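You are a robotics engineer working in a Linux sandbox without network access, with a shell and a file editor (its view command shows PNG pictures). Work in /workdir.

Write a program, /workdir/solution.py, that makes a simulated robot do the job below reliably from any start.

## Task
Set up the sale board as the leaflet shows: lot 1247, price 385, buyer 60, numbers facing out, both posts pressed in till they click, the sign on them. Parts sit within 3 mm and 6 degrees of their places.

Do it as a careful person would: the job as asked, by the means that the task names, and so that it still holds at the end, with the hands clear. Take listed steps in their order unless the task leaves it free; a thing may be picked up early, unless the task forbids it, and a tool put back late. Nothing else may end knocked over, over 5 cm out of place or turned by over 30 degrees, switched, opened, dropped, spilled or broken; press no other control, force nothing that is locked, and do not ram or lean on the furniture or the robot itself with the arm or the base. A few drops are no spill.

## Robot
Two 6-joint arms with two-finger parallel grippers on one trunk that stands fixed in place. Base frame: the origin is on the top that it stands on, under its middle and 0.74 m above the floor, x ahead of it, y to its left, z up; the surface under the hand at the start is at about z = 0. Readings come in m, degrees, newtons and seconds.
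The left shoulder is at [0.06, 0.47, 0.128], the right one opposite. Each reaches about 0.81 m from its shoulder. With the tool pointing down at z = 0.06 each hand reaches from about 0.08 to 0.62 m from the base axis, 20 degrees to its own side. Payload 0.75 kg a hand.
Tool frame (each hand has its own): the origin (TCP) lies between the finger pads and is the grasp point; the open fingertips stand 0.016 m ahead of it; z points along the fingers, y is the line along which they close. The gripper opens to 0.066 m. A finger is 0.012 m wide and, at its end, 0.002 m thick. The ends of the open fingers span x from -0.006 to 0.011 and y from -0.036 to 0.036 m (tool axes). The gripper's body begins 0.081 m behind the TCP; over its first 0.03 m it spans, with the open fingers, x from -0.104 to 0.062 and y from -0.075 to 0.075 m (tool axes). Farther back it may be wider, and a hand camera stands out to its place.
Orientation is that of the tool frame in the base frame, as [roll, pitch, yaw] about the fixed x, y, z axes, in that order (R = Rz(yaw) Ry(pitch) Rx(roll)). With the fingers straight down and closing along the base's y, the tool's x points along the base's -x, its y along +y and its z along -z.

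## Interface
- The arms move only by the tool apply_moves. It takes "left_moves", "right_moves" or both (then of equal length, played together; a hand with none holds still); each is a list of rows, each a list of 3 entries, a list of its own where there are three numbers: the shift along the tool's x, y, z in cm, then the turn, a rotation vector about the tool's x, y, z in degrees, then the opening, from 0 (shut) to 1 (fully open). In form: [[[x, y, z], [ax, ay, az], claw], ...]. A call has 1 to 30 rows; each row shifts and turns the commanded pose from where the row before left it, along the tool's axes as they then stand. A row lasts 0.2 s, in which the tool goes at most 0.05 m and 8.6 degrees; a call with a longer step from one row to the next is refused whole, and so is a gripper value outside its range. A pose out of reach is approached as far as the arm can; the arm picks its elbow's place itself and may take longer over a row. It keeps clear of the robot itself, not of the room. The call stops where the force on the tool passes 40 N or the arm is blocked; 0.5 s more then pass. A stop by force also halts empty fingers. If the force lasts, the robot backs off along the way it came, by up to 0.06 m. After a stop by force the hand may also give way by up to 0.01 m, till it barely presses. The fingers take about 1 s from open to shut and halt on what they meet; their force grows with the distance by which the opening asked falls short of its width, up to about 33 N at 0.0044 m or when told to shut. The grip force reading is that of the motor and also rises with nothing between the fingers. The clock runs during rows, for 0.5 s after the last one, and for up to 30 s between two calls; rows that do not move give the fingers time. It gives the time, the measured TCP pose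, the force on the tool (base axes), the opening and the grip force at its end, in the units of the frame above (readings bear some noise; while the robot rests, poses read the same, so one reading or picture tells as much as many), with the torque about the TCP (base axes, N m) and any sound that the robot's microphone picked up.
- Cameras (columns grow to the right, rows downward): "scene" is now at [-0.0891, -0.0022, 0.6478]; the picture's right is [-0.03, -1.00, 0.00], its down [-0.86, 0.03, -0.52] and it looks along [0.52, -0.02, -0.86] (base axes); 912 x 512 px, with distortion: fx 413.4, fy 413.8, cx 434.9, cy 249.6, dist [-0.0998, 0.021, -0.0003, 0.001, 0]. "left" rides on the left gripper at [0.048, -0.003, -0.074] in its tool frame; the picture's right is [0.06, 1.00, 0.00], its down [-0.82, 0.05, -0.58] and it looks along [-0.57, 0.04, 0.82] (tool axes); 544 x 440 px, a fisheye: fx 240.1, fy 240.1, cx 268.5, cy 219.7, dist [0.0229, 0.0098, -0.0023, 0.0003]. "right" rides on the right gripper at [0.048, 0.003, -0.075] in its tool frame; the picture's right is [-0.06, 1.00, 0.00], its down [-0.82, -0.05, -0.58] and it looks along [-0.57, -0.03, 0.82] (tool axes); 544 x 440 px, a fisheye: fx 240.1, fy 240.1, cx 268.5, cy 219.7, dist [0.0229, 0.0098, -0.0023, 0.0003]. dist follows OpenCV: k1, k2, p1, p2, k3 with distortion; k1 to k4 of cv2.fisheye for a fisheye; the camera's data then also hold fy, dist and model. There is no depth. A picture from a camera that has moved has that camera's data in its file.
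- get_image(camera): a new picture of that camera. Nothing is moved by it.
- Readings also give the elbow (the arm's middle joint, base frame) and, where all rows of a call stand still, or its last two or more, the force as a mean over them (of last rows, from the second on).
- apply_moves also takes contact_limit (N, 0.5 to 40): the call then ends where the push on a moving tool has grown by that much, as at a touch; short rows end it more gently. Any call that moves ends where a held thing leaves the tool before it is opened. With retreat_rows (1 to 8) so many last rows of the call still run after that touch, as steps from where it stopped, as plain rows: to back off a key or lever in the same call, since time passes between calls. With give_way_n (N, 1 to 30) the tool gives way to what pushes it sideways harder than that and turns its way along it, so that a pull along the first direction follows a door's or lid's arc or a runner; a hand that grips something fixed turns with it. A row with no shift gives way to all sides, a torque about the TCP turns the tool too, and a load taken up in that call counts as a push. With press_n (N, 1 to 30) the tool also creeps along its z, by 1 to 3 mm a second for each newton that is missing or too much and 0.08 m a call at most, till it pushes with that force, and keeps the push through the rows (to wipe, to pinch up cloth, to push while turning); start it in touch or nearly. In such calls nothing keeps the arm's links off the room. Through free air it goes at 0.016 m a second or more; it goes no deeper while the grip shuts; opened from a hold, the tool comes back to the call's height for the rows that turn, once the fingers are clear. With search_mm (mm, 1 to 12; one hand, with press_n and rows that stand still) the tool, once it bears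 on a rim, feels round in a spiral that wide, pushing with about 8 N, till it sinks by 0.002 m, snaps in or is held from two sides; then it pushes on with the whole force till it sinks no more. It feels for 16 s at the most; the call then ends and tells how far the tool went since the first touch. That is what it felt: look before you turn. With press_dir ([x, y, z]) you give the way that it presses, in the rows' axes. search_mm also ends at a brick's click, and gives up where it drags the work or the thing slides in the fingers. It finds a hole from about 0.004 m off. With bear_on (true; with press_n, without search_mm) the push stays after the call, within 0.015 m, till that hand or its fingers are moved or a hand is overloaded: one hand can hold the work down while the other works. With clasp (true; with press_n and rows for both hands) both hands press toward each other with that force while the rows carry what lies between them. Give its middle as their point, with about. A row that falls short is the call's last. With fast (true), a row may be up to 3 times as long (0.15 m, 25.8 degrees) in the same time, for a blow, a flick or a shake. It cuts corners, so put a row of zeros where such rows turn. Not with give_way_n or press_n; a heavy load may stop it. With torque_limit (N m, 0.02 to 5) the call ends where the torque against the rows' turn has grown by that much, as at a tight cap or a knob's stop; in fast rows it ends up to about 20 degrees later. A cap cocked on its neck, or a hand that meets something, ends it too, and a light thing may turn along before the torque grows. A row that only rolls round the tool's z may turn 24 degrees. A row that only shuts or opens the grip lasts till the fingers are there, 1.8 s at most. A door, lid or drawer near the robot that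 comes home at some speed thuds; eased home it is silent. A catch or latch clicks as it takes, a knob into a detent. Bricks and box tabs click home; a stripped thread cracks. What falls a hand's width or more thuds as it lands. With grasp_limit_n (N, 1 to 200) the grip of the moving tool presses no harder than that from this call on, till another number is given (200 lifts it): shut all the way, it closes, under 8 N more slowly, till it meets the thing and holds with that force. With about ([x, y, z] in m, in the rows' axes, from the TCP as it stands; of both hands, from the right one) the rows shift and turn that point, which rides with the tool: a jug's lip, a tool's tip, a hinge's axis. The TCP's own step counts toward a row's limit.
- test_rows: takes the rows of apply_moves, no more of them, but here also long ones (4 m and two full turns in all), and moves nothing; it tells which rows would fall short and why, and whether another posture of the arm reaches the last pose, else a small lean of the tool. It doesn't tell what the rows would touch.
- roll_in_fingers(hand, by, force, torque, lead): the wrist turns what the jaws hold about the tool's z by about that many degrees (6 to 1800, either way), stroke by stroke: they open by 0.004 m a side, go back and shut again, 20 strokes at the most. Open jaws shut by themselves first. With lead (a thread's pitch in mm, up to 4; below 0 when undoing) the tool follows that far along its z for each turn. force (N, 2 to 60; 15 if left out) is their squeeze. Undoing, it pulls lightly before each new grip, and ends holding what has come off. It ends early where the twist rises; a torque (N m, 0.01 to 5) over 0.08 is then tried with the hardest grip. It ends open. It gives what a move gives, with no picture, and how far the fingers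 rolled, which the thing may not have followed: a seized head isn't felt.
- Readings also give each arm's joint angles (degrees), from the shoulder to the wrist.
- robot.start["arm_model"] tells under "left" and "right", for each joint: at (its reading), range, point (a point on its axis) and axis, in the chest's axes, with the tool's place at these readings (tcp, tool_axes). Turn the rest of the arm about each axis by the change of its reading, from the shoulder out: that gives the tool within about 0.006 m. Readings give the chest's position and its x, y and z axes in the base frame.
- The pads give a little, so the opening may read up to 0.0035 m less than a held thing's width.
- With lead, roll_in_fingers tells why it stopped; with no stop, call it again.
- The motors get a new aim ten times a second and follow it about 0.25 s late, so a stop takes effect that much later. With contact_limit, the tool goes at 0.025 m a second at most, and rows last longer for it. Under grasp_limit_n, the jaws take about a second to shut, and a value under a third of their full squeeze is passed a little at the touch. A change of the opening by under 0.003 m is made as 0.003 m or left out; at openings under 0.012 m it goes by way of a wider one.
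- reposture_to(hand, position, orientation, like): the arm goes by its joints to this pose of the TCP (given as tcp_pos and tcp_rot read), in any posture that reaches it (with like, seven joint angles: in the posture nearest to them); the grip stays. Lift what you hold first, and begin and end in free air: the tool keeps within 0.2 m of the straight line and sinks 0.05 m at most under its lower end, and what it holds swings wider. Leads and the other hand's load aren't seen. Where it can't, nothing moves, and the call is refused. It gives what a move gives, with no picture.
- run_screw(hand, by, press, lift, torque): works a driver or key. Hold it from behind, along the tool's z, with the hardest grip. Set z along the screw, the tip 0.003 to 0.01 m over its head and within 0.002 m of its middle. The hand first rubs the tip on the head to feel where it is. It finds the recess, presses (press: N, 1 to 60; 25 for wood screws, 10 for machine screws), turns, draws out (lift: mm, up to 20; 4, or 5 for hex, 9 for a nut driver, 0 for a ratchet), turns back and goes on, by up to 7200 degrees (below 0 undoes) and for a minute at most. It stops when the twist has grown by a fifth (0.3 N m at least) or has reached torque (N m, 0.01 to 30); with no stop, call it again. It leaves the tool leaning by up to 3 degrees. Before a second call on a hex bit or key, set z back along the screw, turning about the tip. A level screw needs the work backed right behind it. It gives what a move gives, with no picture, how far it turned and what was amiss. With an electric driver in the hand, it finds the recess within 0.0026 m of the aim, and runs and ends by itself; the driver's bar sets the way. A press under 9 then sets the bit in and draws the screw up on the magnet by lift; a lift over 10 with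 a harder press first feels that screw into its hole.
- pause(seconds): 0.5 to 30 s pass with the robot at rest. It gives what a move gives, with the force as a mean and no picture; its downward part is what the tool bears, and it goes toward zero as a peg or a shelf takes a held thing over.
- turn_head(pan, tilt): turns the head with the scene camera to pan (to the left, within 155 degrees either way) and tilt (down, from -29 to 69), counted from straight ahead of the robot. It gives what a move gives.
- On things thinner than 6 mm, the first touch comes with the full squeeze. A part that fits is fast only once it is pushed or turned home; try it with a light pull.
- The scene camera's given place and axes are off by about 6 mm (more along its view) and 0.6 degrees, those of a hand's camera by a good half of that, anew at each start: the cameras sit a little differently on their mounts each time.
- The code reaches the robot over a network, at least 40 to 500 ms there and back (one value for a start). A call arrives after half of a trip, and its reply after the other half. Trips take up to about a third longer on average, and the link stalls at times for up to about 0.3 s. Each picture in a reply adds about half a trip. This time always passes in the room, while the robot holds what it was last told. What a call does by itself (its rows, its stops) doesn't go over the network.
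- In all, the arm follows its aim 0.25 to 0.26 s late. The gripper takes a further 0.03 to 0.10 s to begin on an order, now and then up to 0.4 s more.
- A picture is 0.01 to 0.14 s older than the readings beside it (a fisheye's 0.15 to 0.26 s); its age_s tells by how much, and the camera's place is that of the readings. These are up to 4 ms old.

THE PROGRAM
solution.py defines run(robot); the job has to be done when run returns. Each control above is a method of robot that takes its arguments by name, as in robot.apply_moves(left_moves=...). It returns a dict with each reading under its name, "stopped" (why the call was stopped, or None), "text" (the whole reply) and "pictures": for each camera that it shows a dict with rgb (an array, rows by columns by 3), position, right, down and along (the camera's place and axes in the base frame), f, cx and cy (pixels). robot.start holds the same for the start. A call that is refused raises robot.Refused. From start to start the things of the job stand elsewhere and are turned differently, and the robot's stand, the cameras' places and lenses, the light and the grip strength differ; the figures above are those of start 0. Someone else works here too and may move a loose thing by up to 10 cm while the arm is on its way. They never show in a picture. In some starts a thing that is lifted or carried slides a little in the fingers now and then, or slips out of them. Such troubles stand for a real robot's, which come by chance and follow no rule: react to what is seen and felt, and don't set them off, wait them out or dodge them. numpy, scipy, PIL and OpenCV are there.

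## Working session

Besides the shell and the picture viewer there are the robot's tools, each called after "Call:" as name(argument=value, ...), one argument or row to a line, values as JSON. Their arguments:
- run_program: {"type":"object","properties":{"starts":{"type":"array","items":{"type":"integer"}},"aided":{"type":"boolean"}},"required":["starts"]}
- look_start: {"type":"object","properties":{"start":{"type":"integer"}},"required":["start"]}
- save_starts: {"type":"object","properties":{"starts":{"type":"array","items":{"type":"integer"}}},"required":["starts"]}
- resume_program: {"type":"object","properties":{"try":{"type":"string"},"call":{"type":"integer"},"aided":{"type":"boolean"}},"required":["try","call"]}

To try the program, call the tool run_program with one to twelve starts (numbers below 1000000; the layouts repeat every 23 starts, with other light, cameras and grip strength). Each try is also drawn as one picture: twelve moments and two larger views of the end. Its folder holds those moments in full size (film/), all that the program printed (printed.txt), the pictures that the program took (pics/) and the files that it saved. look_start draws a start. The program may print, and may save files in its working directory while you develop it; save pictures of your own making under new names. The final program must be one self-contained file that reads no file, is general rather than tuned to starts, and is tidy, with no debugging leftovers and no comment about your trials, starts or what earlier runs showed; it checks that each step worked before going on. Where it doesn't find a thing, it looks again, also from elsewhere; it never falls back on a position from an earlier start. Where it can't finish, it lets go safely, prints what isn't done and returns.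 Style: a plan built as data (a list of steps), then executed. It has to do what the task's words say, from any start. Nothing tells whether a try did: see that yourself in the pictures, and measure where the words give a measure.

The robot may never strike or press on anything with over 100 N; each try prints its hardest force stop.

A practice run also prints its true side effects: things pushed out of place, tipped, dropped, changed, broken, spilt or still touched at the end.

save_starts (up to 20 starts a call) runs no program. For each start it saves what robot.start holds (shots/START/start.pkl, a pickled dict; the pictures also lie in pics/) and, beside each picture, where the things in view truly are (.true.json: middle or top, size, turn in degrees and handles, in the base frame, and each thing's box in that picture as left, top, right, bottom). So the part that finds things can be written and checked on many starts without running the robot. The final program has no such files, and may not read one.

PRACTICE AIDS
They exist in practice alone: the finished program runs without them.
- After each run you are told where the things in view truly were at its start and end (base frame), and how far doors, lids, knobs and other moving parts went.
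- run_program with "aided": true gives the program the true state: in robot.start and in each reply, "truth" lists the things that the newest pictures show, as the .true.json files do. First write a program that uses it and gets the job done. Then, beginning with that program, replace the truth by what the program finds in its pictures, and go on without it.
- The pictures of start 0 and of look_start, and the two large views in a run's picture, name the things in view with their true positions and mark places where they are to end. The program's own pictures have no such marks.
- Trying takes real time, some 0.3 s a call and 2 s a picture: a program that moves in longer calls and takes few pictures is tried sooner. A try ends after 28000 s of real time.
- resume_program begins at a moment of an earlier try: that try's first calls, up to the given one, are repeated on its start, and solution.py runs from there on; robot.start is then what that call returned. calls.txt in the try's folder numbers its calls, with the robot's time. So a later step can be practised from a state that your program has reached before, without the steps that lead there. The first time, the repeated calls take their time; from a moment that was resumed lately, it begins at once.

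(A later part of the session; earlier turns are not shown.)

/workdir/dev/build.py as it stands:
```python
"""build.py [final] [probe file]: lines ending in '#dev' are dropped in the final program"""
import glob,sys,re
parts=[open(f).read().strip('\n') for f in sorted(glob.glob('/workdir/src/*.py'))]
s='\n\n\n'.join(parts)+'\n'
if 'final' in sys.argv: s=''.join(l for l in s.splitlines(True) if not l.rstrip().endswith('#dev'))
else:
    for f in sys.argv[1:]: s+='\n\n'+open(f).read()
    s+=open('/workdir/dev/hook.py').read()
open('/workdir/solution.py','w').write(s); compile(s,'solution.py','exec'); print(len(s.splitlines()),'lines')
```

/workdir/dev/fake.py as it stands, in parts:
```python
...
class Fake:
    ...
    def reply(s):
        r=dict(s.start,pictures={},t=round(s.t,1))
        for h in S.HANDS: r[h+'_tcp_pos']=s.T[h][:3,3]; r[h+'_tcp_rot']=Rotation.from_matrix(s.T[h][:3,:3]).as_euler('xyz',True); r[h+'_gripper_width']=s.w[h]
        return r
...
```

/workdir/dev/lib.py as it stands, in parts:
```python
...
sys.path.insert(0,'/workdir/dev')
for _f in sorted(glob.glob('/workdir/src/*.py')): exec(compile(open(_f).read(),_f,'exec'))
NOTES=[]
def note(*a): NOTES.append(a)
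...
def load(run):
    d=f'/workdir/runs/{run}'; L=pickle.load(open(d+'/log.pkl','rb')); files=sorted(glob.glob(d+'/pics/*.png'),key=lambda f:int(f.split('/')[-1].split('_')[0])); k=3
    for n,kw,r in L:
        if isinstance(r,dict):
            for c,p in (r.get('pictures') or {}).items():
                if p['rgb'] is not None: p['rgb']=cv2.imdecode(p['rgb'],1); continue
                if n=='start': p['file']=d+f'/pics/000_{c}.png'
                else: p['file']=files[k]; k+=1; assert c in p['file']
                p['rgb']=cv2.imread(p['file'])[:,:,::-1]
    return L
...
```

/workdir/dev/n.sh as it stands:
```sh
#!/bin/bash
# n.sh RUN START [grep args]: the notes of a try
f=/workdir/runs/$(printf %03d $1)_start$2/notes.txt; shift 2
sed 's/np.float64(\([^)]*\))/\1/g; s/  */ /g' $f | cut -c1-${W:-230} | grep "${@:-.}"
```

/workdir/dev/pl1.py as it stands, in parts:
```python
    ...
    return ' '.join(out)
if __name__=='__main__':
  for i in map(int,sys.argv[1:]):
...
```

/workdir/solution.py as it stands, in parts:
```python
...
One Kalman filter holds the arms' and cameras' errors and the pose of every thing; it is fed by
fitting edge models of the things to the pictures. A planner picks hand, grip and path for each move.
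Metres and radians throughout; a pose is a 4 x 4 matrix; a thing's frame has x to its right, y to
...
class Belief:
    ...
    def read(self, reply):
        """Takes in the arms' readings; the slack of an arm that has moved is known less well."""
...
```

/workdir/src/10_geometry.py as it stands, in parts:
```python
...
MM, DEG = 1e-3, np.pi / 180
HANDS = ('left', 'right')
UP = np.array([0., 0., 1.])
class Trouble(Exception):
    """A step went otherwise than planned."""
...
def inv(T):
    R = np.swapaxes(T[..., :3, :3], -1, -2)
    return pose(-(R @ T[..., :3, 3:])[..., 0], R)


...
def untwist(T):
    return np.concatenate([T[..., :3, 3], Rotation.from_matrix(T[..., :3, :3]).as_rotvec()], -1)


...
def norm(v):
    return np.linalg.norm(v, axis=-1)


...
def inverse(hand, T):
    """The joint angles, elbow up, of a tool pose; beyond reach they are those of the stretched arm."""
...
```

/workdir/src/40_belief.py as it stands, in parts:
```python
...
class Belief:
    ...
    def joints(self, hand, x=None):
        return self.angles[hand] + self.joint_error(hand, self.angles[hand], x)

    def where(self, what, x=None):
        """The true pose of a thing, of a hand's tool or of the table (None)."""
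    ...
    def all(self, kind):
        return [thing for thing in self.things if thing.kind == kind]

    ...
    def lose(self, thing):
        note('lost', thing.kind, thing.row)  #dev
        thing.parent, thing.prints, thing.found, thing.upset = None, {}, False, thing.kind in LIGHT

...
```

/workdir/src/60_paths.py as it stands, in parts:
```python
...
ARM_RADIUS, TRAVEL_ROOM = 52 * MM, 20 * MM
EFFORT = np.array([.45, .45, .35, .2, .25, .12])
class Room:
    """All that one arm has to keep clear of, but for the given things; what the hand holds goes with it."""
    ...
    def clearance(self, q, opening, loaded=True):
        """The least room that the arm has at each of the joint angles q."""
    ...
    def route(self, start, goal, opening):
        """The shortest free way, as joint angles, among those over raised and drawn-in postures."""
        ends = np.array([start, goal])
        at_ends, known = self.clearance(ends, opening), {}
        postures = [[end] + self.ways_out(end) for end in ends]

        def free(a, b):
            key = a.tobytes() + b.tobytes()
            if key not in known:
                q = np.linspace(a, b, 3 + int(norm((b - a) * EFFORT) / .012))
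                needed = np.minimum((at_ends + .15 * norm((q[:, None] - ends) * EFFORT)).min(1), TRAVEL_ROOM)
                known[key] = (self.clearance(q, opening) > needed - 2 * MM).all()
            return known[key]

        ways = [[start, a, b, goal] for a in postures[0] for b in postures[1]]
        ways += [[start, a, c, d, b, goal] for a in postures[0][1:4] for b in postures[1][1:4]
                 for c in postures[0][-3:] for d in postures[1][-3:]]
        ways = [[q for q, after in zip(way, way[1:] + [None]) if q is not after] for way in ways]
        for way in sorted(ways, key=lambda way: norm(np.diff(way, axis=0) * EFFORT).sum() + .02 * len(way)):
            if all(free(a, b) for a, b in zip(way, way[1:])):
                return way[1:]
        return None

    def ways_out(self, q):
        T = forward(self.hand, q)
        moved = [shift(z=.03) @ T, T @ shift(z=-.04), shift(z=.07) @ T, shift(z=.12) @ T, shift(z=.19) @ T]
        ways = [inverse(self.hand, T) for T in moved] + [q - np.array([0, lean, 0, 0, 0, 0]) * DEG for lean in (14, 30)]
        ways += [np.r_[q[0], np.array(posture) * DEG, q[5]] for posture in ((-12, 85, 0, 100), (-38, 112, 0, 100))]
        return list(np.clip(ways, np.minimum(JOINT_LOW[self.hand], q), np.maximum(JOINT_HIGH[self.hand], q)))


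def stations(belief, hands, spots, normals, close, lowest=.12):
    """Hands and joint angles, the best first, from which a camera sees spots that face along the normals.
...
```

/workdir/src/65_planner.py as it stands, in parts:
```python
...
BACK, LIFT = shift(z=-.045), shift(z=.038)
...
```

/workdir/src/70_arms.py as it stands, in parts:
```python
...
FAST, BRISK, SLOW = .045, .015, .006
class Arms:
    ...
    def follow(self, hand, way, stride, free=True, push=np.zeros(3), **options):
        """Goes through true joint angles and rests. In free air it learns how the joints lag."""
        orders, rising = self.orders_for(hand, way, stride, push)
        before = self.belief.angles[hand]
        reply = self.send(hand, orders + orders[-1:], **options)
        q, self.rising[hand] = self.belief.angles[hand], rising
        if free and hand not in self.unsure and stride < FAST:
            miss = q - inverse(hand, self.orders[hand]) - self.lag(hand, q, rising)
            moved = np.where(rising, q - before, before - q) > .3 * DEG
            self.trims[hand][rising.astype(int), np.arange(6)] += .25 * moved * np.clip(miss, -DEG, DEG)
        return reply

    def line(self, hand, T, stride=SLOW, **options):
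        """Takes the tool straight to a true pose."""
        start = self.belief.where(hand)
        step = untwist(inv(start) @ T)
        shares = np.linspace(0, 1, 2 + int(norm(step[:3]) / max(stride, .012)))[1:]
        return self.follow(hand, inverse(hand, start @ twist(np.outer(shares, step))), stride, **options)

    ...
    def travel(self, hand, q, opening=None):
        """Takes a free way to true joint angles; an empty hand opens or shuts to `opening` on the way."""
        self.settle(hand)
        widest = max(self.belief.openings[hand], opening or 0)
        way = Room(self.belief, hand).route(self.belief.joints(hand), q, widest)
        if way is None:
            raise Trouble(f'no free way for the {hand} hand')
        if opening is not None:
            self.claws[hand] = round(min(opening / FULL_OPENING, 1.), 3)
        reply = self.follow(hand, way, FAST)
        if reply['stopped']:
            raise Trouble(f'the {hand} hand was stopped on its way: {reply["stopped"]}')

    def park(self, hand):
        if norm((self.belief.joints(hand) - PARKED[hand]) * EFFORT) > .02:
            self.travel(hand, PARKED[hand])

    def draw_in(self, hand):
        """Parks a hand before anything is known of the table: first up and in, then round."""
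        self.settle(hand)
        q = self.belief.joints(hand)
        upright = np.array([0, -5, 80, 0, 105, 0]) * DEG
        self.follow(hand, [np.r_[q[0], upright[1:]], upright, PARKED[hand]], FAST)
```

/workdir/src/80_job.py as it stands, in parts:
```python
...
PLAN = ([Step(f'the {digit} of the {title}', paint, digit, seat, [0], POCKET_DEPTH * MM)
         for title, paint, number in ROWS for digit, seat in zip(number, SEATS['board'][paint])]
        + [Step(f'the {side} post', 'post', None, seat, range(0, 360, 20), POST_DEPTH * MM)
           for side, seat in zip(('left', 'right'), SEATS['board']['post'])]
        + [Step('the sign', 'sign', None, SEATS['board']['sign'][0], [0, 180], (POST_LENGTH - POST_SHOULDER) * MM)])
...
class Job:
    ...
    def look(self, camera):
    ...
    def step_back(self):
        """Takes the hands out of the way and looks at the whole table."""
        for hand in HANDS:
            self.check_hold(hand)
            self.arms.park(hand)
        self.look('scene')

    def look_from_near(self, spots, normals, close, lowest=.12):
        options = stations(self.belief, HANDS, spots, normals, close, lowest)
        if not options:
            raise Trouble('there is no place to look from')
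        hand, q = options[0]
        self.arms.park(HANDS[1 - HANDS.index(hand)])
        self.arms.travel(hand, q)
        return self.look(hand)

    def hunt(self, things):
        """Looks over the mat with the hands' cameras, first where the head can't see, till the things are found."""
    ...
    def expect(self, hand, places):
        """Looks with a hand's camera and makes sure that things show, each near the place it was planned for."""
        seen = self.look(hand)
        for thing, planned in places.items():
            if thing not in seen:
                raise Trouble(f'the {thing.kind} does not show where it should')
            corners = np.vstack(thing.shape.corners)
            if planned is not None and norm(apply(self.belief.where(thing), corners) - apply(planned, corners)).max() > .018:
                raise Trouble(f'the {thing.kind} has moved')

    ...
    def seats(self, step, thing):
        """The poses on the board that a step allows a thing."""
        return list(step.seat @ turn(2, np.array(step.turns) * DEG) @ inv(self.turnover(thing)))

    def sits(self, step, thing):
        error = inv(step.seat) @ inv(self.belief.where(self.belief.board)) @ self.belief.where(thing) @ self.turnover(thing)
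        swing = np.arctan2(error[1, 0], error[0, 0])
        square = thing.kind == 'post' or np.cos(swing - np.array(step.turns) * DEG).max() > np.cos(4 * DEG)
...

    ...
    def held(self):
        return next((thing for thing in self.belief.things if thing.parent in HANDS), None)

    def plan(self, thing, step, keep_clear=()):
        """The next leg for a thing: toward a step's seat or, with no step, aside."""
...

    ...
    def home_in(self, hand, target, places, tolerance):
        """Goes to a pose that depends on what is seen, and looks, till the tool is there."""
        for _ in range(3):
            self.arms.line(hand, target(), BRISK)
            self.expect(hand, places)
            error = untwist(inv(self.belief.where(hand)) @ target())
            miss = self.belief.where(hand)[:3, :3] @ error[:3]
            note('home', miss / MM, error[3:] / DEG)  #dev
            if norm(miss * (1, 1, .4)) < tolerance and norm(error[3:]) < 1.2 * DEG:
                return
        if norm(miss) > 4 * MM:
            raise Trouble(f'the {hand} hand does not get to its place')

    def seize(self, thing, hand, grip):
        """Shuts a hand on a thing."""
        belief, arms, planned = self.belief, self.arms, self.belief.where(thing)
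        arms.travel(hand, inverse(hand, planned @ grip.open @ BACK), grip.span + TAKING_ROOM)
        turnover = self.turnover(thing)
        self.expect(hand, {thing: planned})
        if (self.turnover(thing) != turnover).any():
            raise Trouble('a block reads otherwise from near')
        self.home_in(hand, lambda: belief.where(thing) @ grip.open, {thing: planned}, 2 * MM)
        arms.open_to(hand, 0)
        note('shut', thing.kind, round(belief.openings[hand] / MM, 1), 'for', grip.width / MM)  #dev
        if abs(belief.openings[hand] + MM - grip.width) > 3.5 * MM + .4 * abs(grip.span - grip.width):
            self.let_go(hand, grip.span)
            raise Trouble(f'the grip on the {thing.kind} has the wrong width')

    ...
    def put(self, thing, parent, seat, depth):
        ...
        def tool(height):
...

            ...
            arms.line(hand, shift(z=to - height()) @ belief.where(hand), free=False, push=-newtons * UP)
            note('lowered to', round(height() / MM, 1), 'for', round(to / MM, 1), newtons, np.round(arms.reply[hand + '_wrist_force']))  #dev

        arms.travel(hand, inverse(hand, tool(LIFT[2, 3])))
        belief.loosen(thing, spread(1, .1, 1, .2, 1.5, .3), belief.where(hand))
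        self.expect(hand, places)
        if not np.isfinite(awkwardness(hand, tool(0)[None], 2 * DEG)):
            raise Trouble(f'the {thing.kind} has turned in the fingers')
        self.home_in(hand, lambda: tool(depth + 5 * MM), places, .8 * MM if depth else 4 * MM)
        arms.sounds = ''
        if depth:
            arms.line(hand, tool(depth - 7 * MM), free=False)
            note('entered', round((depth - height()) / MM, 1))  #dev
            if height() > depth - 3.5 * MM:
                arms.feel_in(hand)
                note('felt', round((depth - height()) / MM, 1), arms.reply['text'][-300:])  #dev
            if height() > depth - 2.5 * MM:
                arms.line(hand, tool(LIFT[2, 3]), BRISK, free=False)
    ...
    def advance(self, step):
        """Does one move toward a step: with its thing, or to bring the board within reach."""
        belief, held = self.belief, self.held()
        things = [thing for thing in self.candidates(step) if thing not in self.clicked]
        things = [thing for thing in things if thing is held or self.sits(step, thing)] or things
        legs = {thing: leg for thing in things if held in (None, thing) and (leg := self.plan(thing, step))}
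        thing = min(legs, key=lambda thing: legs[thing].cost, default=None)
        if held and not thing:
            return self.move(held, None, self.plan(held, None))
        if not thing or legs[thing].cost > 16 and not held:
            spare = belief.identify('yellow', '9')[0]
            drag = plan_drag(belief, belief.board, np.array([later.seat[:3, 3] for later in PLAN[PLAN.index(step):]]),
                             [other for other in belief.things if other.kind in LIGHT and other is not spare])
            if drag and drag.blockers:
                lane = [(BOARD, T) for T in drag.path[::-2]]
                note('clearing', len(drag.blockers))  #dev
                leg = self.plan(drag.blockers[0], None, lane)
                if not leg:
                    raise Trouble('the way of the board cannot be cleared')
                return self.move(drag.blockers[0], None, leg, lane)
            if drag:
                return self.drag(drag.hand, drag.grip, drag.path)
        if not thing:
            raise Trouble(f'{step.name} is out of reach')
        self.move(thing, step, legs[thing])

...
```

View /workdir/dev/v.png

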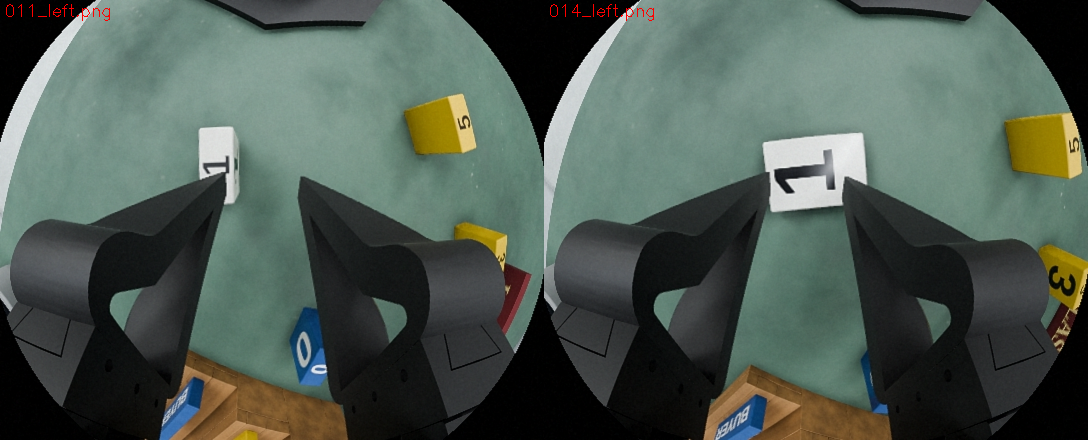

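```bash
cd /workdir && cat > dev/rp.py <<'E'
"""replay(run, n): runs that try's own solution.py on its log up to call n (that call is not answered); gives namespace, job, frames"""
import sys,os,pickle,glob,cv2,numpy as np,traceback
class Stop(BaseException): pass
def loadlog(run):
    d=f'/workdir/runs/{run}'; L=pickle.load(open(d+'/log.pkl','rb')); files=sorted(glob.glob(d+'/pics/*.png'),key=lambda f:int(f.split('/')[-1].split('_')[0])); k=3
    for n,kw,r in L:
        if isinstance(r,dict):
            for c,p in (r.get('pictures') or {}).items():
                if n=='start': p['file']=d+f'/pics/000_{c}.png'
                else: p['file']=files[k]; k+=1; assert c in p['file']
    return L
def withpics(r):
    if not r.get('pictures'): return r
    return {**r,'pictures':{c:{**p,'rgb':np.ascontiguousarray(cv2.imread(p['file'])[:,:,::-1])} for c,p in r['pictures'].items()}}
class Rob:
    class Refused(Exception): pass
    def __init__(s,L,n): s.L,s.n,s.i,s.start=L,n,0,withpics(L[0][2])
    def __getattr__(s,name):
        def call(**kw):
            s.i+=1
            if s.i>=s.n or s.i>=len(s.L): raise Stop()
            nm,k,r=s.L[s.i]
            if nm!=name: print('DIVERGED at',s.i,nm,name); raise Stop()
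            if isinstance(r,str): raise s.Refused(r)
            return withpics(r)
        return call
def replay(run,n,new=False,quiet=True):
    L=loadlog(run); ns={'__name__':'sol'}
    src=open(f'/workdir/runs/{run}/solution.py').read()
    exec(compile(src,f'/workdir/runs/{run}/solution.py','exec'),ns)
    ns['NOTES']=N=[]; rob=Rob(L,n)
    ns['note']=lambda *a:N.append((rob.i,)+a)
    if quiet: ns['print']=lambda *a,**k:None
    frames={}
    try: ns['_run'](rob)
    except Stop:
        tb=sys.exc_info()[2]
        while tb: frames[tb.tb_frame.f_code.co_name]=dict(tb.tb_frame.f_locals); tb=tb.tb_next
    job=ns['_STATE'].get('job'); ns['LOG']=L
    np.set_printoptions(precision=2,suppress=True,linewidth=200)
    if new: renew(ns,job)
    return ns,job,frames
def renew(ns,job):
    for f in sorted(glob.glob('/workdir/src/*.py')): exec(compile(open(f).read(),f,'exec'),ns)
    for o in [job,job.belief,job.arms,job.view]+job.belief.stock: o.__class__=ns[type(o).__name__]
    for t in job.belief.stock: t.shape=ns['SHAPES'][t.kind]
E
dev/n.sh 13 3 | sed -n '15,40p'; cat > dev/a2.py <<'E'
from rp import *
ns,job,fr=replay('013_start3',int(sys.argv[1]))
globals().update(ns)
print(list(fr)); print(NOTES[-3:])
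E
cd dev; time python a2.py 32
```

```text
[5 t=11.0] ===== the 1 of the lot
[7 t=21.2] plan 5.2 [(0, 'l', 130, 3.9), (1, 'l', 10, 1.3)]
[7 t=21.2] plan 5.2 [(0, 'l', 130, 3.9), (1, 'l', 10, 1.3)]
[10 t=30.5] miss left board 9 [(44, 0.43, 0.93, 0), (43, 0.5, 0.95, 0)]
[12 t=32.8] home [ 0.22 -1.46 -0.04] [0.04 0.29 0.34]
[13 t=34.9] shut white 16.8 for 18.0
[14 t=36.7] plan 1.3 [(0, 'l', 480, 1.5), (1, 'l', 480, 1.3)]
[18 t=42.5] home [-0.27 -0.59 1.35] [0.09 0.33 0.07]
[20 t=44.5] home [ 0.45 -0.45 1.46] [ 0.14 0.07 -0.14]
[22 t=46.6] home [ 0.73 -0.77 -2.34] [ 0.13 0.07 -0.15]
[23 t=49.3] entered 6.9
[24 t=50.9] lowered to -0.9 for 0.0 4 [ 5. -5. 11.]
[27 t=54.6] put white [-0.83 -0.17 0.11 0.01 0.13 -0.4 ]
[29 t=60.0] ===== the 2 of the lot
[29 t=60.0] plan 0.5 [(0, 'r', 6, 0.1), (1, 'r', 6, 0.4)]
[33 t=67.8] home [-0.97 -1.69 -0.86] [ 0.12 -0.15 0.12]
[34 t=69.6] shut white 16.8 for 18.0
[35 t=71.4] plan 0.4 [(0, 'r', 480, 0.1), (1, 'r', 480, 0.4)]
[35 t=71.4] TROUBLE no free way for the right hand
[37 t=76.3] plan 0.6 [(0, 'r', 480, 0.0), (1, 'r', 480, 0.6)]
[37 t=76.3] TROUBLE no free way for the right hand
[38 t=76.3] plan 0.6 [(0, 'r', 480, 0.0), (1, 'r', 480, 0.6)]
[38 t=76.3] TROUBLE no free way for the right hand
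[39 t=76.3] plan 0.6 [(0, 'r', 480, 0.0), (1, 'r', 480, 0.6)]
[39 t=76.3] TROUBLE no free way for the right hand
[40 t=76.3] plan 0.6 [(0, 'r', 480, 0.0), (1, 'r', 480, 0.6)]Traceback (most recent call last):
  File "/workdir/dev/a2.py", line 2, in <module>
    ns,job,fr=replay('013_start3',int(sys.argv[1]))
              ~~~~~~^^^^^^^^^^^^^^^^^^^^^^^^^^^^^^^
  File "/workdir/dev/rp.py", line 35, in replay
    try: ns['_run'](rob)
         ~~~~~~~~~~^^^^^
  File "/workdir/runs/013_start3/solution.py", line 1649, in run
    job.look('scene')
    ~~~~~~~~^^^^^^^^^
  File "/workdir/runs/013_start3/solution.py", line 1364, in look
    audit(self, camera, seen)  #dev
    ~~~~~^^^^^^^^^^^^^^^^^^^^
  File "/workdir/runs/013_start3/solution.py", line 1707, in audit
    _STATE.setdefault('snaps', []).append((_STATE['n'], camera, b.x.copy(), {h: b.where(h) for h in HANDS}, [(t.kind, t.row, b.where(t), t in seen, t.parent if t.parent in HANDS else t.parent and t.parent.kind) for t in b.things]))
                                           ~~~~~~^^^^^
KeyError: 'n'

real	0m6.064s
user	0m6.097s
sys	0m0.168s
```

```bash
cd /workdir/dev && sed -i "s/    ns\['note'\]=lambda/    ns['_STATE']['n']=0\n    ns['note']=lambda/" rp.py && cat > a2.py <<'E'
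from rp import *
ns,job,fr=replay('013_start3',36)
globals().update(ns)
print(list(fr)); b=job.belief; th=job.held(); step=PLAN[1]
leg=job.plan(th,step); print(leg.goal)
seat=job.seats(step,th)[leg.goal]; tool=LIFT@b.where(b.board)@seat@inv(th.relative)
q=inverse('right',tool); room=Room(b,'right'); q0=b.joints('right')
print(q0/DEG,q/DEG, tool[:3,3], b.where('right')[:3,3],b.where(b.board)[:3,3],yaw(b.where(b.board)) if 0 else 0)
print(room.clearance(np.array([q0,q]),.0168)/MM)
for e in (q0,q):
    for w in room.ways_out(e): print(w/DEG, room.clearance(np.linspace(e,w,8),.0168)/MM)
E
time python a2.py
```

```text
real	0m14.747s
user	0m18.562s
sys	0m0.344s
```

```bash
cd /workdir/dev && sed -i "s/    job=ns\['_STATE'\].get('job'); ns\['LOG'\]=L/    job=ns['_STATE'].get('job'); ns['LOG']=L; ns.pop('print',0)/" rp.py && time python a2.py
```

```text
['replay', 'run', 'carry_out', 'step_back', 'park', 'travel', 'follow', 'send', 'call']
0
[ 68.21  -5.85 125.4  -10.24  64.92 117.36] [ 54.54  32.69  53.17   6.2   86.12 -37.63] [ 0.36 -0.02  0.17] [ 0.19 -0.23  0.09] [ 0.39 -0.04  0.  ] 0
[27.61  8.6 ]
[ 68.21  -8.56 121.93  -9.81  71.01 116.2 ] [27.61 27.76 27.86 27.9  27.89 27.82 27.7  27.53]
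[ 69.48  -8.74 120.18  -9.59  73.11 117.07] [27.61 27.51 27.3  27.   26.6  26.11 25.52 24.83]
[ 68.21 -11.17 116.5   -9.45  78.94 114.81] [27.61 28.   28.   28.   28.   28.   28.   28.  ]
[ 68.21 -12.9  108.49  -9.27  88.55 113.22] [27.61 28.   28.   28.   28.   28.   28.   28.  ]
[ 68.21 -12.65  94.84  -9.47 101.77 111.03] [27.61 28.   28.   28.   28.   28.   28.   28.  ]
[ 68.21 -19.85 125.4  -10.24  64.92 117.36] [27.61 28.   28.   28.   28.   28.   28.   25.57]
[ 68.21 -35.85 125.4  -10.24  64.92 117.36] [ 27.61  28.    28.    28.    11.35  -7.51 -25.66 -42.99]
[ 68.21 -12.    85.     0.   100.   117.36] [27.61 28.   28.   28.   28.   28.   28.   28.  ]
[ 68.21 -38.   112.     0.   100.   117.36] [ 27.61  22.44  28.    26.59   5.88 -14.1  -33.21 -51.34]
[ 54.54  33.87  45.35   6.2   92.72 -36.91] [ 8.6   8.82  8.96  9.03  9.04  8.97  8.83 12.  ]
[ 54.05  32.67  45.6    6.27  93.71 -37.28] [ 8.6   7.87  7.05  6.14  5.13 10.2  15.8  21.37]
[ 54.54  38.85  34.     6.4  104.56 -35.59] [ 8.6   7.99  7.03  5.75  6.53 12.34 17.8  22.78]
[ 54.54  43.48  34.     6.96 117.08 -34.02] [ 8.6   2.04 -4.9  -1.52  3.86  9.2  12.11 16.17]
[ 54.54  38.58  34.     7.3  121.   -33.33] [ 8.6   0.24 -2.82  4.56 11.93 19.5  26.82 28.  ]
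[ 54.54  18.69  53.17   6.2   86.12 -37.63] [ 8.6   8.53 18.25 28.   28.   28.   28.   28.  ]
[ 54.54   2.69  53.17   6.2   86.12 -37.63] [ 8.6  20.83 28.   28.   28.   28.   28.   28.  ]
[ 54.54 -12.    85.     0.   100.   -37.63] [ 8.6  13.63 28.   28.   28.   28.   28.   28.  ]
[ 54.54 -38.   112.     0.   100.   -37.63] [  8.6   24.14  28.    28.    28.    28.     5.82 -30.27]
real	0m13.551s
user	0m17.376s
sys	0m0.209s
```

```bash
cd /workdir && python - <<'E'
import re
def sub(f,a,b):
    s=open(f).read(); assert s.count(a)==1,(f,a,s.count(a)); open(f,'w').write(s.replace(a,b))
f='src/60_paths.py'
sub(f,'''        """The shortest free way, as joint angles, among those over raised and drawn-in postures."""
        ends = np.array([start, goal])
        at_ends, known = self.clearance(ends, opening), {}
        postures = [[end] + self.ways_out(end) for end in ends]

        def free(a, b):
            key = a.tobytes() + b.tobytes()
            if key not in known:
                q = np.linspace(a, b, 3 + int(norm((b - a) * EFFORT) / .012))
                needed = np.minimum((at_ends + .15 * norm((q[:, None] - ends) * EFFORT)).min(1), TRAVEL_ROOM)
                known[key] = (self.clearance(q, opening) > needed - 2 * MM).all()
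            return known[key]
''','''        """The shortest of the roomiest ways over raised and drawn-in postures, as joint angles, or None."""
        ends = np.array([start, goal])
        at_ends, known = self.clearance(ends, opening), {}
        postures = [[end] + self.ways_out(end) for end in ends]

        def shortfall(a, b):
            key = a.tobytes() + b.tobytes()
            if key not in known:
                q = np.linspace(a, b, 3 + int(norm((b - a) * EFFORT) / .012))
                gone = np.maximum(norm((q[:, None] - ends) * EFFORT) - .03, 0)
                needed = np.minimum((at_ends + .15 * gone).min(1), TRAVEL_ROOM)
                known[key] = ((needed - self.clearance(q, opening)) / np.maximum(needed, 5 * MM)).max()
            return known[key]
''')
sub(f,'''        for way in sorted(ways, key=lambda way: norm(np.diff(way, axis=0) * EFFORT).sum() + .02 * len(way)):
            if all(free(a, b) for a, b in zip(way, way[1:])):
                return way[1:]
        return None
''','''        ways.sort(key=lambda way: norm(np.diff(way, axis=0) * EFFORT).sum() + .02 * len(way))
        for allowed, way in itertools.product((.15, .35, .6), ways):
            if all(shortfall(a, b) < allowed for a, b in zip(way, way[1:])):
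                return self.paced(way, opening)
        return None

    def paced(self, way, opening):
        """A way cut into steps that are the shorter, the less room there is."""
        steps = [way[0]]
        for corner in way[1:]:
            while steps[-1] is not corner:
                left = norm((corner - steps[-1]) * EFFORT)
                ahead = steps[-1] + np.outer([0, min(.03 / (left + 1e-9), 1)], corner - steps[-1])
                room = self.clearance(ahead, opening).min()
                stride = np.interp(room, (.008, .018, .027), (.012, .025, .055))
                steps.append(corner if left < stride else steps[-1] + (corner - steps[-1]) * stride / left)
        return steps[1:]
''')
f='src/70_arms.py'
sub(f,'''        q, self.rising[hand] = self.belief.angles[hand], rising
        if free and''','''        q, self.rising[hand] = self.belief.angles[hand], rising
        if free and reply['stopped']:
            raise Trouble(f'the {hand} hand was stopped: {reply["stopped"]}')
        if free and''')
sub(f,'''        reply = self.follow(hand, way, FAST)
        if reply['stopped']:
            raise Trouble(f'the {hand} hand was stopped on its way: {reply["stopped"]}')
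''','''        self.follow(hand, way, FAST)
''')
f='src/80_job.py'
sub(f,'''    def look_from_near(self, spots, normals, close, lowest=.12):
        options = stations(self.belief, HANDS, spots, normals, close, lowest)''','''    def survey(self):
        """Looks at the table with every camera, which also shows the errors of both arms."""
        belief = self.belief
        for hand in HANDS:
            self.arms.draw_in(hand)
        self.look('scene')
        for hand in HANDS:
            spots = [belief.where(thing)[:3, 3] + thing.shape.high * UP for thing in belief.things]
            self.look_from_near(np.array(spots), UP, .25, .2, [hand])
        self.hunt([thing for thing in belief.stock if thing is not belief.leaflet])
        self.step_back()

    def look_from_near(self, spots, normals, close, lowest=.12, hands=HANDS):
        options = stations(self.belief, hands, spots, normals, close, lowest)''')
sub(f,'''            if thing not in seen:
                raise''','''            if thing not in seen:
                if thing.parent not in HANDS:
                    self.belief.lose(thing)
                raise''')
sub(f,'''        for _ in range(3):
            self.arms.line(hand, target(), BRISK)
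            self.expect(hand, places)
            error = untwist(inv(self.belief.where(hand)) @ target())
            miss = self.belief.where(hand)[:3, :3] @ error[:3]
            note('home', miss / MM, error[3:] / DEG)  #dev
            if norm(miss * (1, 1, .4)) < tolerance and norm(error[3:]) < 1.2 * DEG:
                return
        if norm(miss) > 4 * MM:
            raise Trouble(f'the {hand} hand does not get to its place')
''','''        for tries in range(5):
            error = untwist(inv(self.belief.where(hand)) @ target())
            miss = self.belief.where(hand)[:3, :3] @ error[:3]
            note('home', tries, miss / MM, error[3:] / DEG)  #dev
            if np.hypot(norm(miss * (1, 1, .3)), .04 * norm(error[3:])) < tolerance + max(tries - 1, 0) ** 2 * .3 * MM:
                return
            self.arms.line(hand, target(), BRISK)
            self.expect(hand, places)
        raise Trouble(f'the {hand} hand does not get to its place')
''')
sub(f,'''        self.home_in(hand, lambda: belief.where(thing) @ grip.open, {thing: planned}, 2 * MM)
''','''        self.home_in(hand, lambda: belief.where(thing) @ grip.open @ BACK, {thing: planned}, 3 * MM)
        self.home_in(hand, lambda: belief.where(thing) @ grip.open, {thing: planned}, 2.2 * MM)
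''')
sub(f,'''        self.home_in(hand, lambda: tool(depth + 5 * MM), places, .8 * MM if depth else 4 * MM)
''','''        self.home_in(hand, lambda: tool(LIFT[2, 3]), places, 5 * MM)
        self.home_in(hand, lambda: tool(depth + 5 * MM), places, 1.1 * MM if depth else 4 * MM)
''')
sub(f,'''        things = [thing for thing in things if thing is held or self.sits(step, thing)] or things
''','''        things = [thing for thing in things if thing is held or self.sits(step, thing)] or things
        for hand in HANDS:
            self.arms.park(hand)
''')
sub(f,'''    for hand in HANDS:
        job.arms.draw_in(hand)
    job.look('scene')
    job.hunt([thing for thing in job.belief.stock if thing is not job.belief.leaflet])
''','''    job.survey()
''')
E
cat dev/fake.py dev/fk.py; python dev/build.py
```

```text
"""a robot that only moves (perfectly) and shows the start's scene picture"""
import pickle,sys,numpy as np
sys.path.insert(0,'/workdir'); import solution as S
from scipy.spatial.transform import Rotation
class Fake:
    class Refused(Exception): pass
    def __init__(s,i): s.start=pickle.load(open(f'/workdir/shots/{i}/start.pkl','rb')); s.T={h:S.tool_reading(s.start,h) for h in S.HANDS}; s.w={h:.066 for h in S.HANDS}; s.t=0
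    def reply(s):
        r=dict(s.start,pictures={},t=round(s.t,1))
        for h in S.HANDS: r[h+'_tcp_pos']=s.T[h][:3,3]; r[h+'_tcp_rot']=Rotation.from_matrix(s.T[h][:3,:3]).as_euler('xyz',True); r[h+'_gripper_width']=s.w[h]
        return r
    def reposture_to(s,hand,position,orientation,like): s.T[hand]=S.pose(position,Rotation.from_euler('xyz',orientation,True).as_matrix()); return s.reply()
    def apply_moves(s,**kw):
        for h in S.HANDS:
            for p,r,c in kw.get(h+'_moves',[]):
                assert np.linalg.norm(p)<=5 and np.linalg.norm(r)<=8.6,(p,r)
                s.T[h]=s.T[h]@S.twist(np.r_[np.array(p)/100,np.radians(r)]); s.w[h]=c*.066; s.t+=.2
        s.t+=.5; return s.reply()
    def get_image(s,camera): return dict(pictures={camera:s.start['pictures'][camera]},stopped=None)
if __name__=='__main__': S.run(Fake(int(sys.argv[1])))
import sys; sys.argv=['x','0']
exec(open('/workdir/dev/fake.py').read())
1750 lines
```

Call:
run_program(
  starts=[0,3,7],
  aided=true,
)

```text
start 0: the program ran to its end; ended at 593 s after 188 calls; force stops 0; side effects: none; picture: runs/014_start0/film.png
truly, at the start (base frame, m): stepped board middle [0.318, -0.094, 0.066], turned -90.0 degrees; figure three block middle [0.132, -0.076, 0.028], turned 142.0 degrees; figure one block middle [0.024, 0.105, 0.028], turned -144.0 degrees; figure zero block middle [0.242, 0.221, 0.028], turned 148.0 degrees; figure seven block middle [0.555, 0.131, 0.028], turned -82.0 degrees; figure five block middle [0.134, 0.121, 0.028], turned 92.0 degrees; figure four block middle [0.503, -0.132, 0.028], turned 8.0 degrees; figure six block middle [0.222, -0.466, 0.028], turned 2.0 degrees; figure eight block middle [0.173, -0.315, 0.028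], turned 134.0 degrees; figure two block middle [0.355, -0.308, 0.028], turned 17.0 degrees; red sign middle [0.365, 0.381, 0.025], turned 151.0 degrees; brass post middle [0.443, -0.434, 0.052], turned -106.0 degrees; brass post middle [0.427, -0.487, 0.052], turned -106.0 degrees; post holder middle [0.435, -0.46, 0.012], turned -106.0 degrees; outer cheek middle [0.362, 0.653, 0.015], turned -90.0 degrees; leaflet middle [0.605, -0.39, 0.133], turned -86.0 degrees
truly, at the end (base frame, m): stepped board middle [0.347, -0.012, 0.066], turned -90.0 degrees; figure three block middle [0.132, -0.076, 0.028], turned 142.0 degrees; figure one block middle [0.024, 0.105, 0.028], turned -144.0 degrees; figure zero block middle [0.242, 0.221, 0.028], turned 148.0 degrees; figure seven block middle [0.555, 0.131, 0.028], turned -82.0 degrees; figure five block middle [0.134, 0.121, 0.028], turned 92.0 degrees; figure four block middle [0.503, -0.132, 0.028], turned 8.0 degrees; figure six block middle [0.222, -0.466, 0.028], turned 2.0 degrees; figure eight block middle [0.173, -0.315, 0.028], turned 134.0 degrees; figure two block middle [0.355, -0.308, 0.028], turned 17.0 degrees; red sign middle [0.365, 0.381, 0.025], turned 151.0 degrees; brass post middle [0.443, -0.434, 0.052], turned -106.0 degrees; brass post middle [0.427, -0.487, 0.052], turned -106.0 degrees; figure nine block middle [0.305, 0.223, 0.028], turned -87.0 degrees; post holder middle [0.435, -0.46, 0.012], turned -106.0 degrees; leaflet middle [0.605, -0.39, 0.133], turned -86.0 degrees
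At the 1 of the lot: the white does not show where it should.
At the 1 of the lot: the 1 of the lot was not found.
At the 1 of the lot: the white does not show where it should.
At the 1 of the lot: the white does not show where it should.
At the 1 of the lot: the white does not show where it should.
At the 1 of the lot: the white does not show where it should.
At the 1 of the lot: the white does not show where it should.
At the 1 of the lot: the 1 of the lot was not found.
Not done: the 1 of the lot
calls 189 pictures 73 t 592.6 cpu 97

start 3: the program ran to its end; ended at 417 s after 177 calls; force stops 0; side effects: board n8 is still touched; picture: runs/014_start3/film.png
truly, at the start (base frame, m): stepped board middle [0.39, -0.041, 0.066], turned 93.0 degrees; figure three block middle [0.228, 0.394, 0.028], turned 130.0 degrees; figure one block middle [0.139, 0.083, 0.028], turned 103.0 degrees; figure zero block middle [0.487, 0.327, 0.028], turned -52.0 degrees; figure seven block middle [0.189, 0.038, 0.028], turned 142.0 degrees; figure five block middle [0.487, 0.273, 0.028], turned -16.0 degrees; figure four block middle [0.099, 0.057, 0.028], turned -84.0 degrees; figure six block middle [0.419, -0.418, 0.028], turned -171.0 degrees; figure eight block middle [0.128, -0.202, 0.028], turned -67.0 degrees; figure two block middle [0.196, -0.226, 0.028], turned -45.0 degrees; red sign middle [0.398, 0.162, 0.025], turned -1.0 degrees; brass post middle [0.249, -0.335, 0.052], turned -55.0 degrees; brass post middle [0.281, -0.38, 0.052], turned -55.0 degrees; post holder middle [0.265, -0.358, 0.012], turned -55.0 degrees; figure nine block middle [0.305, 0.273, 0.028], turned -87.0 degrees; leaflet middle [0.622, -0.402, 0.133], turned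 -92.0 degrees
truly, at the end (base frame, m): stepped board middle [0.39, -0.041, 0.066], turned 93.0 degrees; figure three block middle [0.412, -0.014, 0.074], turned 93.0 degrees; figure one block middle [0.358, -0.065, 0.112], turned 93.0 degrees; figure zero block middle [0.487, 0.327, 0.028], turned -52.0 degrees; figure seven block middle [0.352, 0.079, 0.112], turned 93.0 degrees; figure five block middle [0.487, 0.273, 0.028], turned -16.0 degrees; figure four block middle [0.354, 0.031, 0.112], turned 93.0 degrees; figure six block middle [0.419, -0.418, 0.028], turned -171.0 degrees; figure eight block middle [0.408, 0.033, 0.111], turned 93.0 degrees; figure two block middle [0.356, -0.018, 0.112], turned 93.0 degrees; red sign middle [0.398, 0.162, 0.025], turned -1.0 degrees; brass post middle [0.249, -0.335, 0.052], turned -55.0 degrees; brass post middle [0.281, -0.38, 0.052], turned -55.0 degrees; figure nine block middle [0.305, 0.273, 0.028], turned -87.0 degrees; post holder middle [0.265, -0.358, 0.012], turned -55.0 degrees; leaflet middle [0.622, -0.402, 0.133], turned -92.0 degrees
At the 8 of the price: the yellow does not show where it should.
At the 8 of the price: the yellow does not show where it should.
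At the 8 of the price: the yellow does not show where it should.
At the 8 of the price: the yellow does not show where it should.
At the 8 of the price: the yellow does not show where it should.
At the 8 of the price: the yellow does not show where it should.
At the 8 of the price: the yellow does not show where it should.
At the 8 of the price: the yellow does not show where it should.
Not done: the 8 of the price
calls 178 pictures 68 t 416.1 cpu 60

start 7: the program ran to its end; ended at 373 s after 147 calls; force stops 0; side effects: board n3 is still touched; picture: runs/014_start7/film.png
truly, at the start (base frame, m): stepped board middle [0.296, -0.059, 0.066], turned -90.0 degrees; figure three block middle [0.371, 0.334, 0.028], turned -42.0 degrees; figure one block middle [0.141, 0.26, 0.028], turned 124.0 degrees; figure zero block middle [0.272, 0.18, 0.028], turned -73.0 degrees; figure seven block middle [0.484, -0.08, 0.028], turned 142.0 degrees; figure five block middle [0.254, 0.381, 0.028], turned 144.0 degrees; figure four block middle [0.156, -0.097, 0.028], turned 74.0 degrees; figure six block middle [0.167, -0.302, 0.028], turned 19.0 degrees; figure eight block middle [0.278, -0.255, 0.028], turned 60.0 degrees; figure two block middle [0.31, -0.484, 0.028], turned -115.0 degrees; red sign middle [0.523, 0.232, 0.025], turned -66.0 degrees; brass post middle [0.377, -0.383, 0.052], turned -88.0 degrees; brass post middle [0.379, -0.439, 0.052], turned -88.0 degrees; post holder middle [0.378, -0.411, 0.012], turned -88.0 degrees; leaflet middle [0.577, -0.384, 0.133], turned -91.0 degrees; figure nine block middle [0.305, 0.273, 0.028], turned -87.0 degrees
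truly, at the end (base frame, m): stepped board middle [0.296, -0.059, 0.066], turned -90.0 degrees; figure three block middle [0.269, -0.084, 0.098], turned -90.0 degrees; figure one block middle [0.327, -0.035, 0.112], turned -89.0 degrees; figure zero block middle [0.272, 0.18, 0.028], turned -73.0 degrees; figure seven block middle [0.328, -0.18, 0.112], turned -90.0 degrees; figure five block middle [0.254, 0.381, 0.028], turned 144.0 degrees; figure four block middle [0.328, -0.132, 0.112], turned -90.0 degrees; figure six block middle [0.167, -0.302, 0.028], turned 19.0 degrees; figure eight block middle [0.278, -0.255, 0.028], turned 60.0 degrees; figure two block middle [0.328, -0.083, 0.112], turned -90.0 degrees; red sign middle [0.523, 0.232, 0.025], turned -66.0 degrees; brass post middle [0.377, -0.383, 0.052], turned -88.0 degrees; brass post middle [0.379, -0.439, 0.052], turned -88.0 degrees; post holder middle [0.378, -0.411, 0.012], turned -88.0 degrees; figure nine block middle [0.305, 0.273, 0.028], turned -87.0 degrees; leaflet middle [0.577, -0.384, 0.133], turned -91.0 degrees
At the 2 of the lot: the white does not show where it should.
At the 2 of the lot: the white does not show where it should.
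At the 3 of the price: the yellow does not show where it should.
At the 3 of the price: the yellow does not show where it should.
At the 3 of the price: the yellow does not show where it should.
At the 3 of the price: the yellow does not show where it should.
At the 3 of the price: the yellow does not show where it should.
At the 3 of the price: the yellow does not show where it should.
At the 3 of the price: the yellow does not show where it should.
At the 3 of the price: the yellow does not show where it should.
Not done: the 3 of the price
calls 148 pictures 57 t 372.5 cpu 53
```

```bash
cd /workdir && W=170 dev/n.sh 14 0 -v 'found scene\|home' | head -30; echo; W=170 dev/n.sh 14 3 -A14 '== the 8'; echo;  W=170 dev/n.sh 14 7 -A14 '== the 2\|== the 3'
```

```text
[12 t=35.4] ===== the 1 of the lot
[14 t=41.6] miss left white 16 [(67, 0.45, 0.64, 1), (67, 0.42, 0.66, 1)]
[16 t=44.4] miss left white 16 [(68, 0.41, 0.75, 1), (68, 0.41, 0.74, 1)]
[19 t=52.8] plan 7.1 [(0, 'l', 138, 5.0), (1, 'l', 18, 2.1)]
[19 t=52.8] plan 7.1 [(0, 'l', 138, 5.0), (1, 'l', 18, 2.1)]
[21 t=60.1] miss left white 16 [(86, 0.34, 0.72, 1), (85, 0.39, 0.81, 0)]
[21 t=60.1] lost white 16
[21 t=60.1] lost white 16
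[21 t=60.1] TROUBLE the white does not show where it should
[25 t=74.4] miss left white 16 [(59, 0.54, 0.85, 0), (59, 0.47, 0.84, 0)]
[27 t=77.0] miss left white 16 [(65, 0.38, 0.8, 0), (66, 0.36, 0.77, 0)]
[29 t=79.5] miss left white 16 [(69, 0.51, 0.69, 0), (69, 0.51, 0.71, 0)]
[32 t=88.3] miss left white 16 [(62, 0.37, 0.64, 1), (62, 0.37, 0.78, 0)]
[35 t=97.9] miss left white 16 [(81, 0.49, 0.53, 0), (82, 0.46, 0.59, 0)]
[37 t=104.3] miss left white 16 [(68, 0.54, 0.85, 1), (68, 0.51, 0.88, 0)]
[39 t=110.2] miss left white 16 [(67, 0.43, 0.63, 1), (67, 0.43, 0.69, 0)]
[39 t=110.2] TROUBLE the 1 of the lot was not found
[44 t=127.5] miss left white 16 [(69, 0.22, 0.36, 0), (66, 0.22, 0.3, 0)]
[46 t=130.8] miss left white 16 [(72, 0.45, 0.64, 0), (69, 0.46, 0.55, 0)]
[46 t=130.8] lost white 16
[53 t=153.4] miss right board 9 [(76, 0.47, 0.97, 0), (98, 0.55, 0.81, 1)]
[59 t=169.7] miss right holder 12 [(41, 0.21, 0.85, 4), (38, 1.0, 0.94, 1)]
[66 t=189.9] found left white 16 [0.03 0.11 0. ] [0. 0. 1.] 0.88 0.93
[70 t=202.9] miss right white 16 [(65, 0.53, 0.61, 2), (76, 0.56, 0.63, 1)]
[72 t=211.6] plan 6.7 [(0, 'l', 138, 4.6), (1, 'l', 18, 2.1)]
[72 t=211.6] plan 6.7 [(0, 'l', 138, 4.6), (1, 'l', 18, 2.1)]
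[74 t=218.6] miss left white 16 [(91, 0.11, 0.9, 1), (94, 0.55, 0.93, 1)]
[74 t=218.6] lost white 16
[74 t=218.6] lost white 16
[74 t=218.6] TROUBLE the white does not show where it should

[124 t=267.2] ===== the 8 of the price
[124 t=267.2] plan 6.3 [(0, 'r', 8, 0.1), (156, 'r', 8, 0.4), (156, 'l', 21, 0.3), (1, 'l', 21, 1.9)]
[126 t=274.1] home 0 [ 0.87 0.65 -1.02] [-0.36 -0.4 0.17]
[126 t=274.1] home 0 [ -2.14 7.73 -45.36] [-0.36 -0.4 0.17]
[128 t=276.6] miss right yellow 19 [(82, 0.47, 0.97, 2), (84, 0.92, 0.95, 0)]
[128 t=276.6] home 1 [ 0.52 0.13 -0.45] [-0.07 -0.4 -0.61]
[129 t=278.7] shut yellow 16.8 for 18.0
[130 t=280.5] plan 6.1 [(0, 'r', 480, 0.2), (127, 'r', 480, 0.3), (127, 'l', 21, 0.3), (1, 'l', 21, 1.9)]
[132 t=284.5] home 0 [0.6 0.08 2.04] [-0.66 0.04 -0.62]
[132 t=284.5] home 0 [ 0.6 0.08 -30.96] [-0.66 0.04 -0.62]
[134 t=286.9] home 1 [ 0.16 -0.48 0.42] [-0.28 -0.04 -0.06]
[135 t=288.9] lowered to -0.5 for 0.0 1.5 [1. 2. 8.]
[138 t=292.9] put yellow [-0.51 0.35 -0.01 -0. -0.02 -0.15]
[140 t=299.2] plan 1.9 [(0, 'l', 8, 0.1), (1, 'l', 8, 1.8)]
[142 t=307.6] home 0 [0.16 2.1 0.16] [-0.34 0.34 -0.01]

[39 t=89.3] ===== the 2 of the lot
[39 t=89.3] plan 0.4 [(0, 'r', 7, 0.0), (1, 'r', 7, 0.4)]
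[41 t=94.9] home 0 [ 0.97 -1.96 1.09] [ 0.46 -0.34 -0.41]
[41 t=94.9] home 0 [ 0.97 -1.97 -43.91] [ 0.46 -0.34 -0.41]
[43 t=97.3] home 1 [-1.86 0.11 -0.66] [ 0.15 -0.18 -0.03]
[44 t=99.4] shut white 16.7 for 18.0
[45 t=101.2] plan 0.4 [(0, 'r', 480, 0.0), (1, 'r', 480, 0.4)]
[47 t=106.3] miss right white 15 [(41, 0.53, 0.47, 0), (41, 0.53, 0.51, 0)]
[47 t=106.3] miss right white 16 [(77, 0.13, 0.86, 1), (59, 0.46, 0.89, 2)]
[47 t=106.3] TROUBLE the white does not show where it should
[49 t=112.1] plan 0.4 [(0, 'r', 480, 0.0), (1, 'r', 480, 0.4)]
[51 t=118.4] miss right white 15 [(41, 0.5, 0.47, 0), (41, 0.5, 0.51, 0)]
[51 t=118.4] miss right white 16 [(77, 0.14, 0.87, 1), (77, 0.36, 0.89, 1)]
[51 t=118.4] TROUBLE the white does not show where it should
[53 t=124.1] plan 0.4 [(0, 'r', 480, 0.0), (1, 'r', 480, 0.4)]
--
[109 t=241.4] ===== the 3 of the price
[109 t=241.4] plan 2.7 [(0, 'l', 8, 0.1), (1, 'l', 8, 2.6)]
[111 t=248.7] miss left yellow 21 [(56, 0.07, 1.0, 0), (56, 1.0, 0.99, 0)]
[111 t=248.7] home 0 [ 4.1 -1.6 0.11] [ 0.34 0.37 -1.68]
[113 t=251.0] home 1 [ 1.24 -0.78 -1.08] [-0.28 0.06 -0.08]
[113 t=251.0] home 0 [ 7.2 -5.88 -45.39] [-0.28 0.06 -0.08]
[115 t=254.0] home 1 [ 2.01 -0.1 -0.13] [ 0.22 0.01 -0.14]
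[116 t=256.0] shut yellow 17.0 for 18.0
[117 t=257.8] plan 2.5 [(0, 'l', 480, 0.1), (1, 'l', 480, 2.5)]
[119 t=263.3] miss left white 16 [(49, 0.79, 0.35, 0), (50, 0.58, 0.38, 0)]
[119 t=263.3] miss left yellow 21 [(88, 0.4, 0.95, 0), (94, 0.38, 0.95, 0)]
[119 t=263.3] TROUBLE the yellow does not show where it should
[121 t=271.1] plan 2.6 [(0, 'l', 480, 0.0), (1, 'l', 480, 2.6)]
[123 t=279.3] miss left white 16 [(48, 0.73, 0.38, 0), (48, 0.95, 0.46, 0)]
[123 t=279.3] miss left yellow 21 [(87, 0.45, 0.96, 0), (90, 0.26, 0.94, 0)]
```

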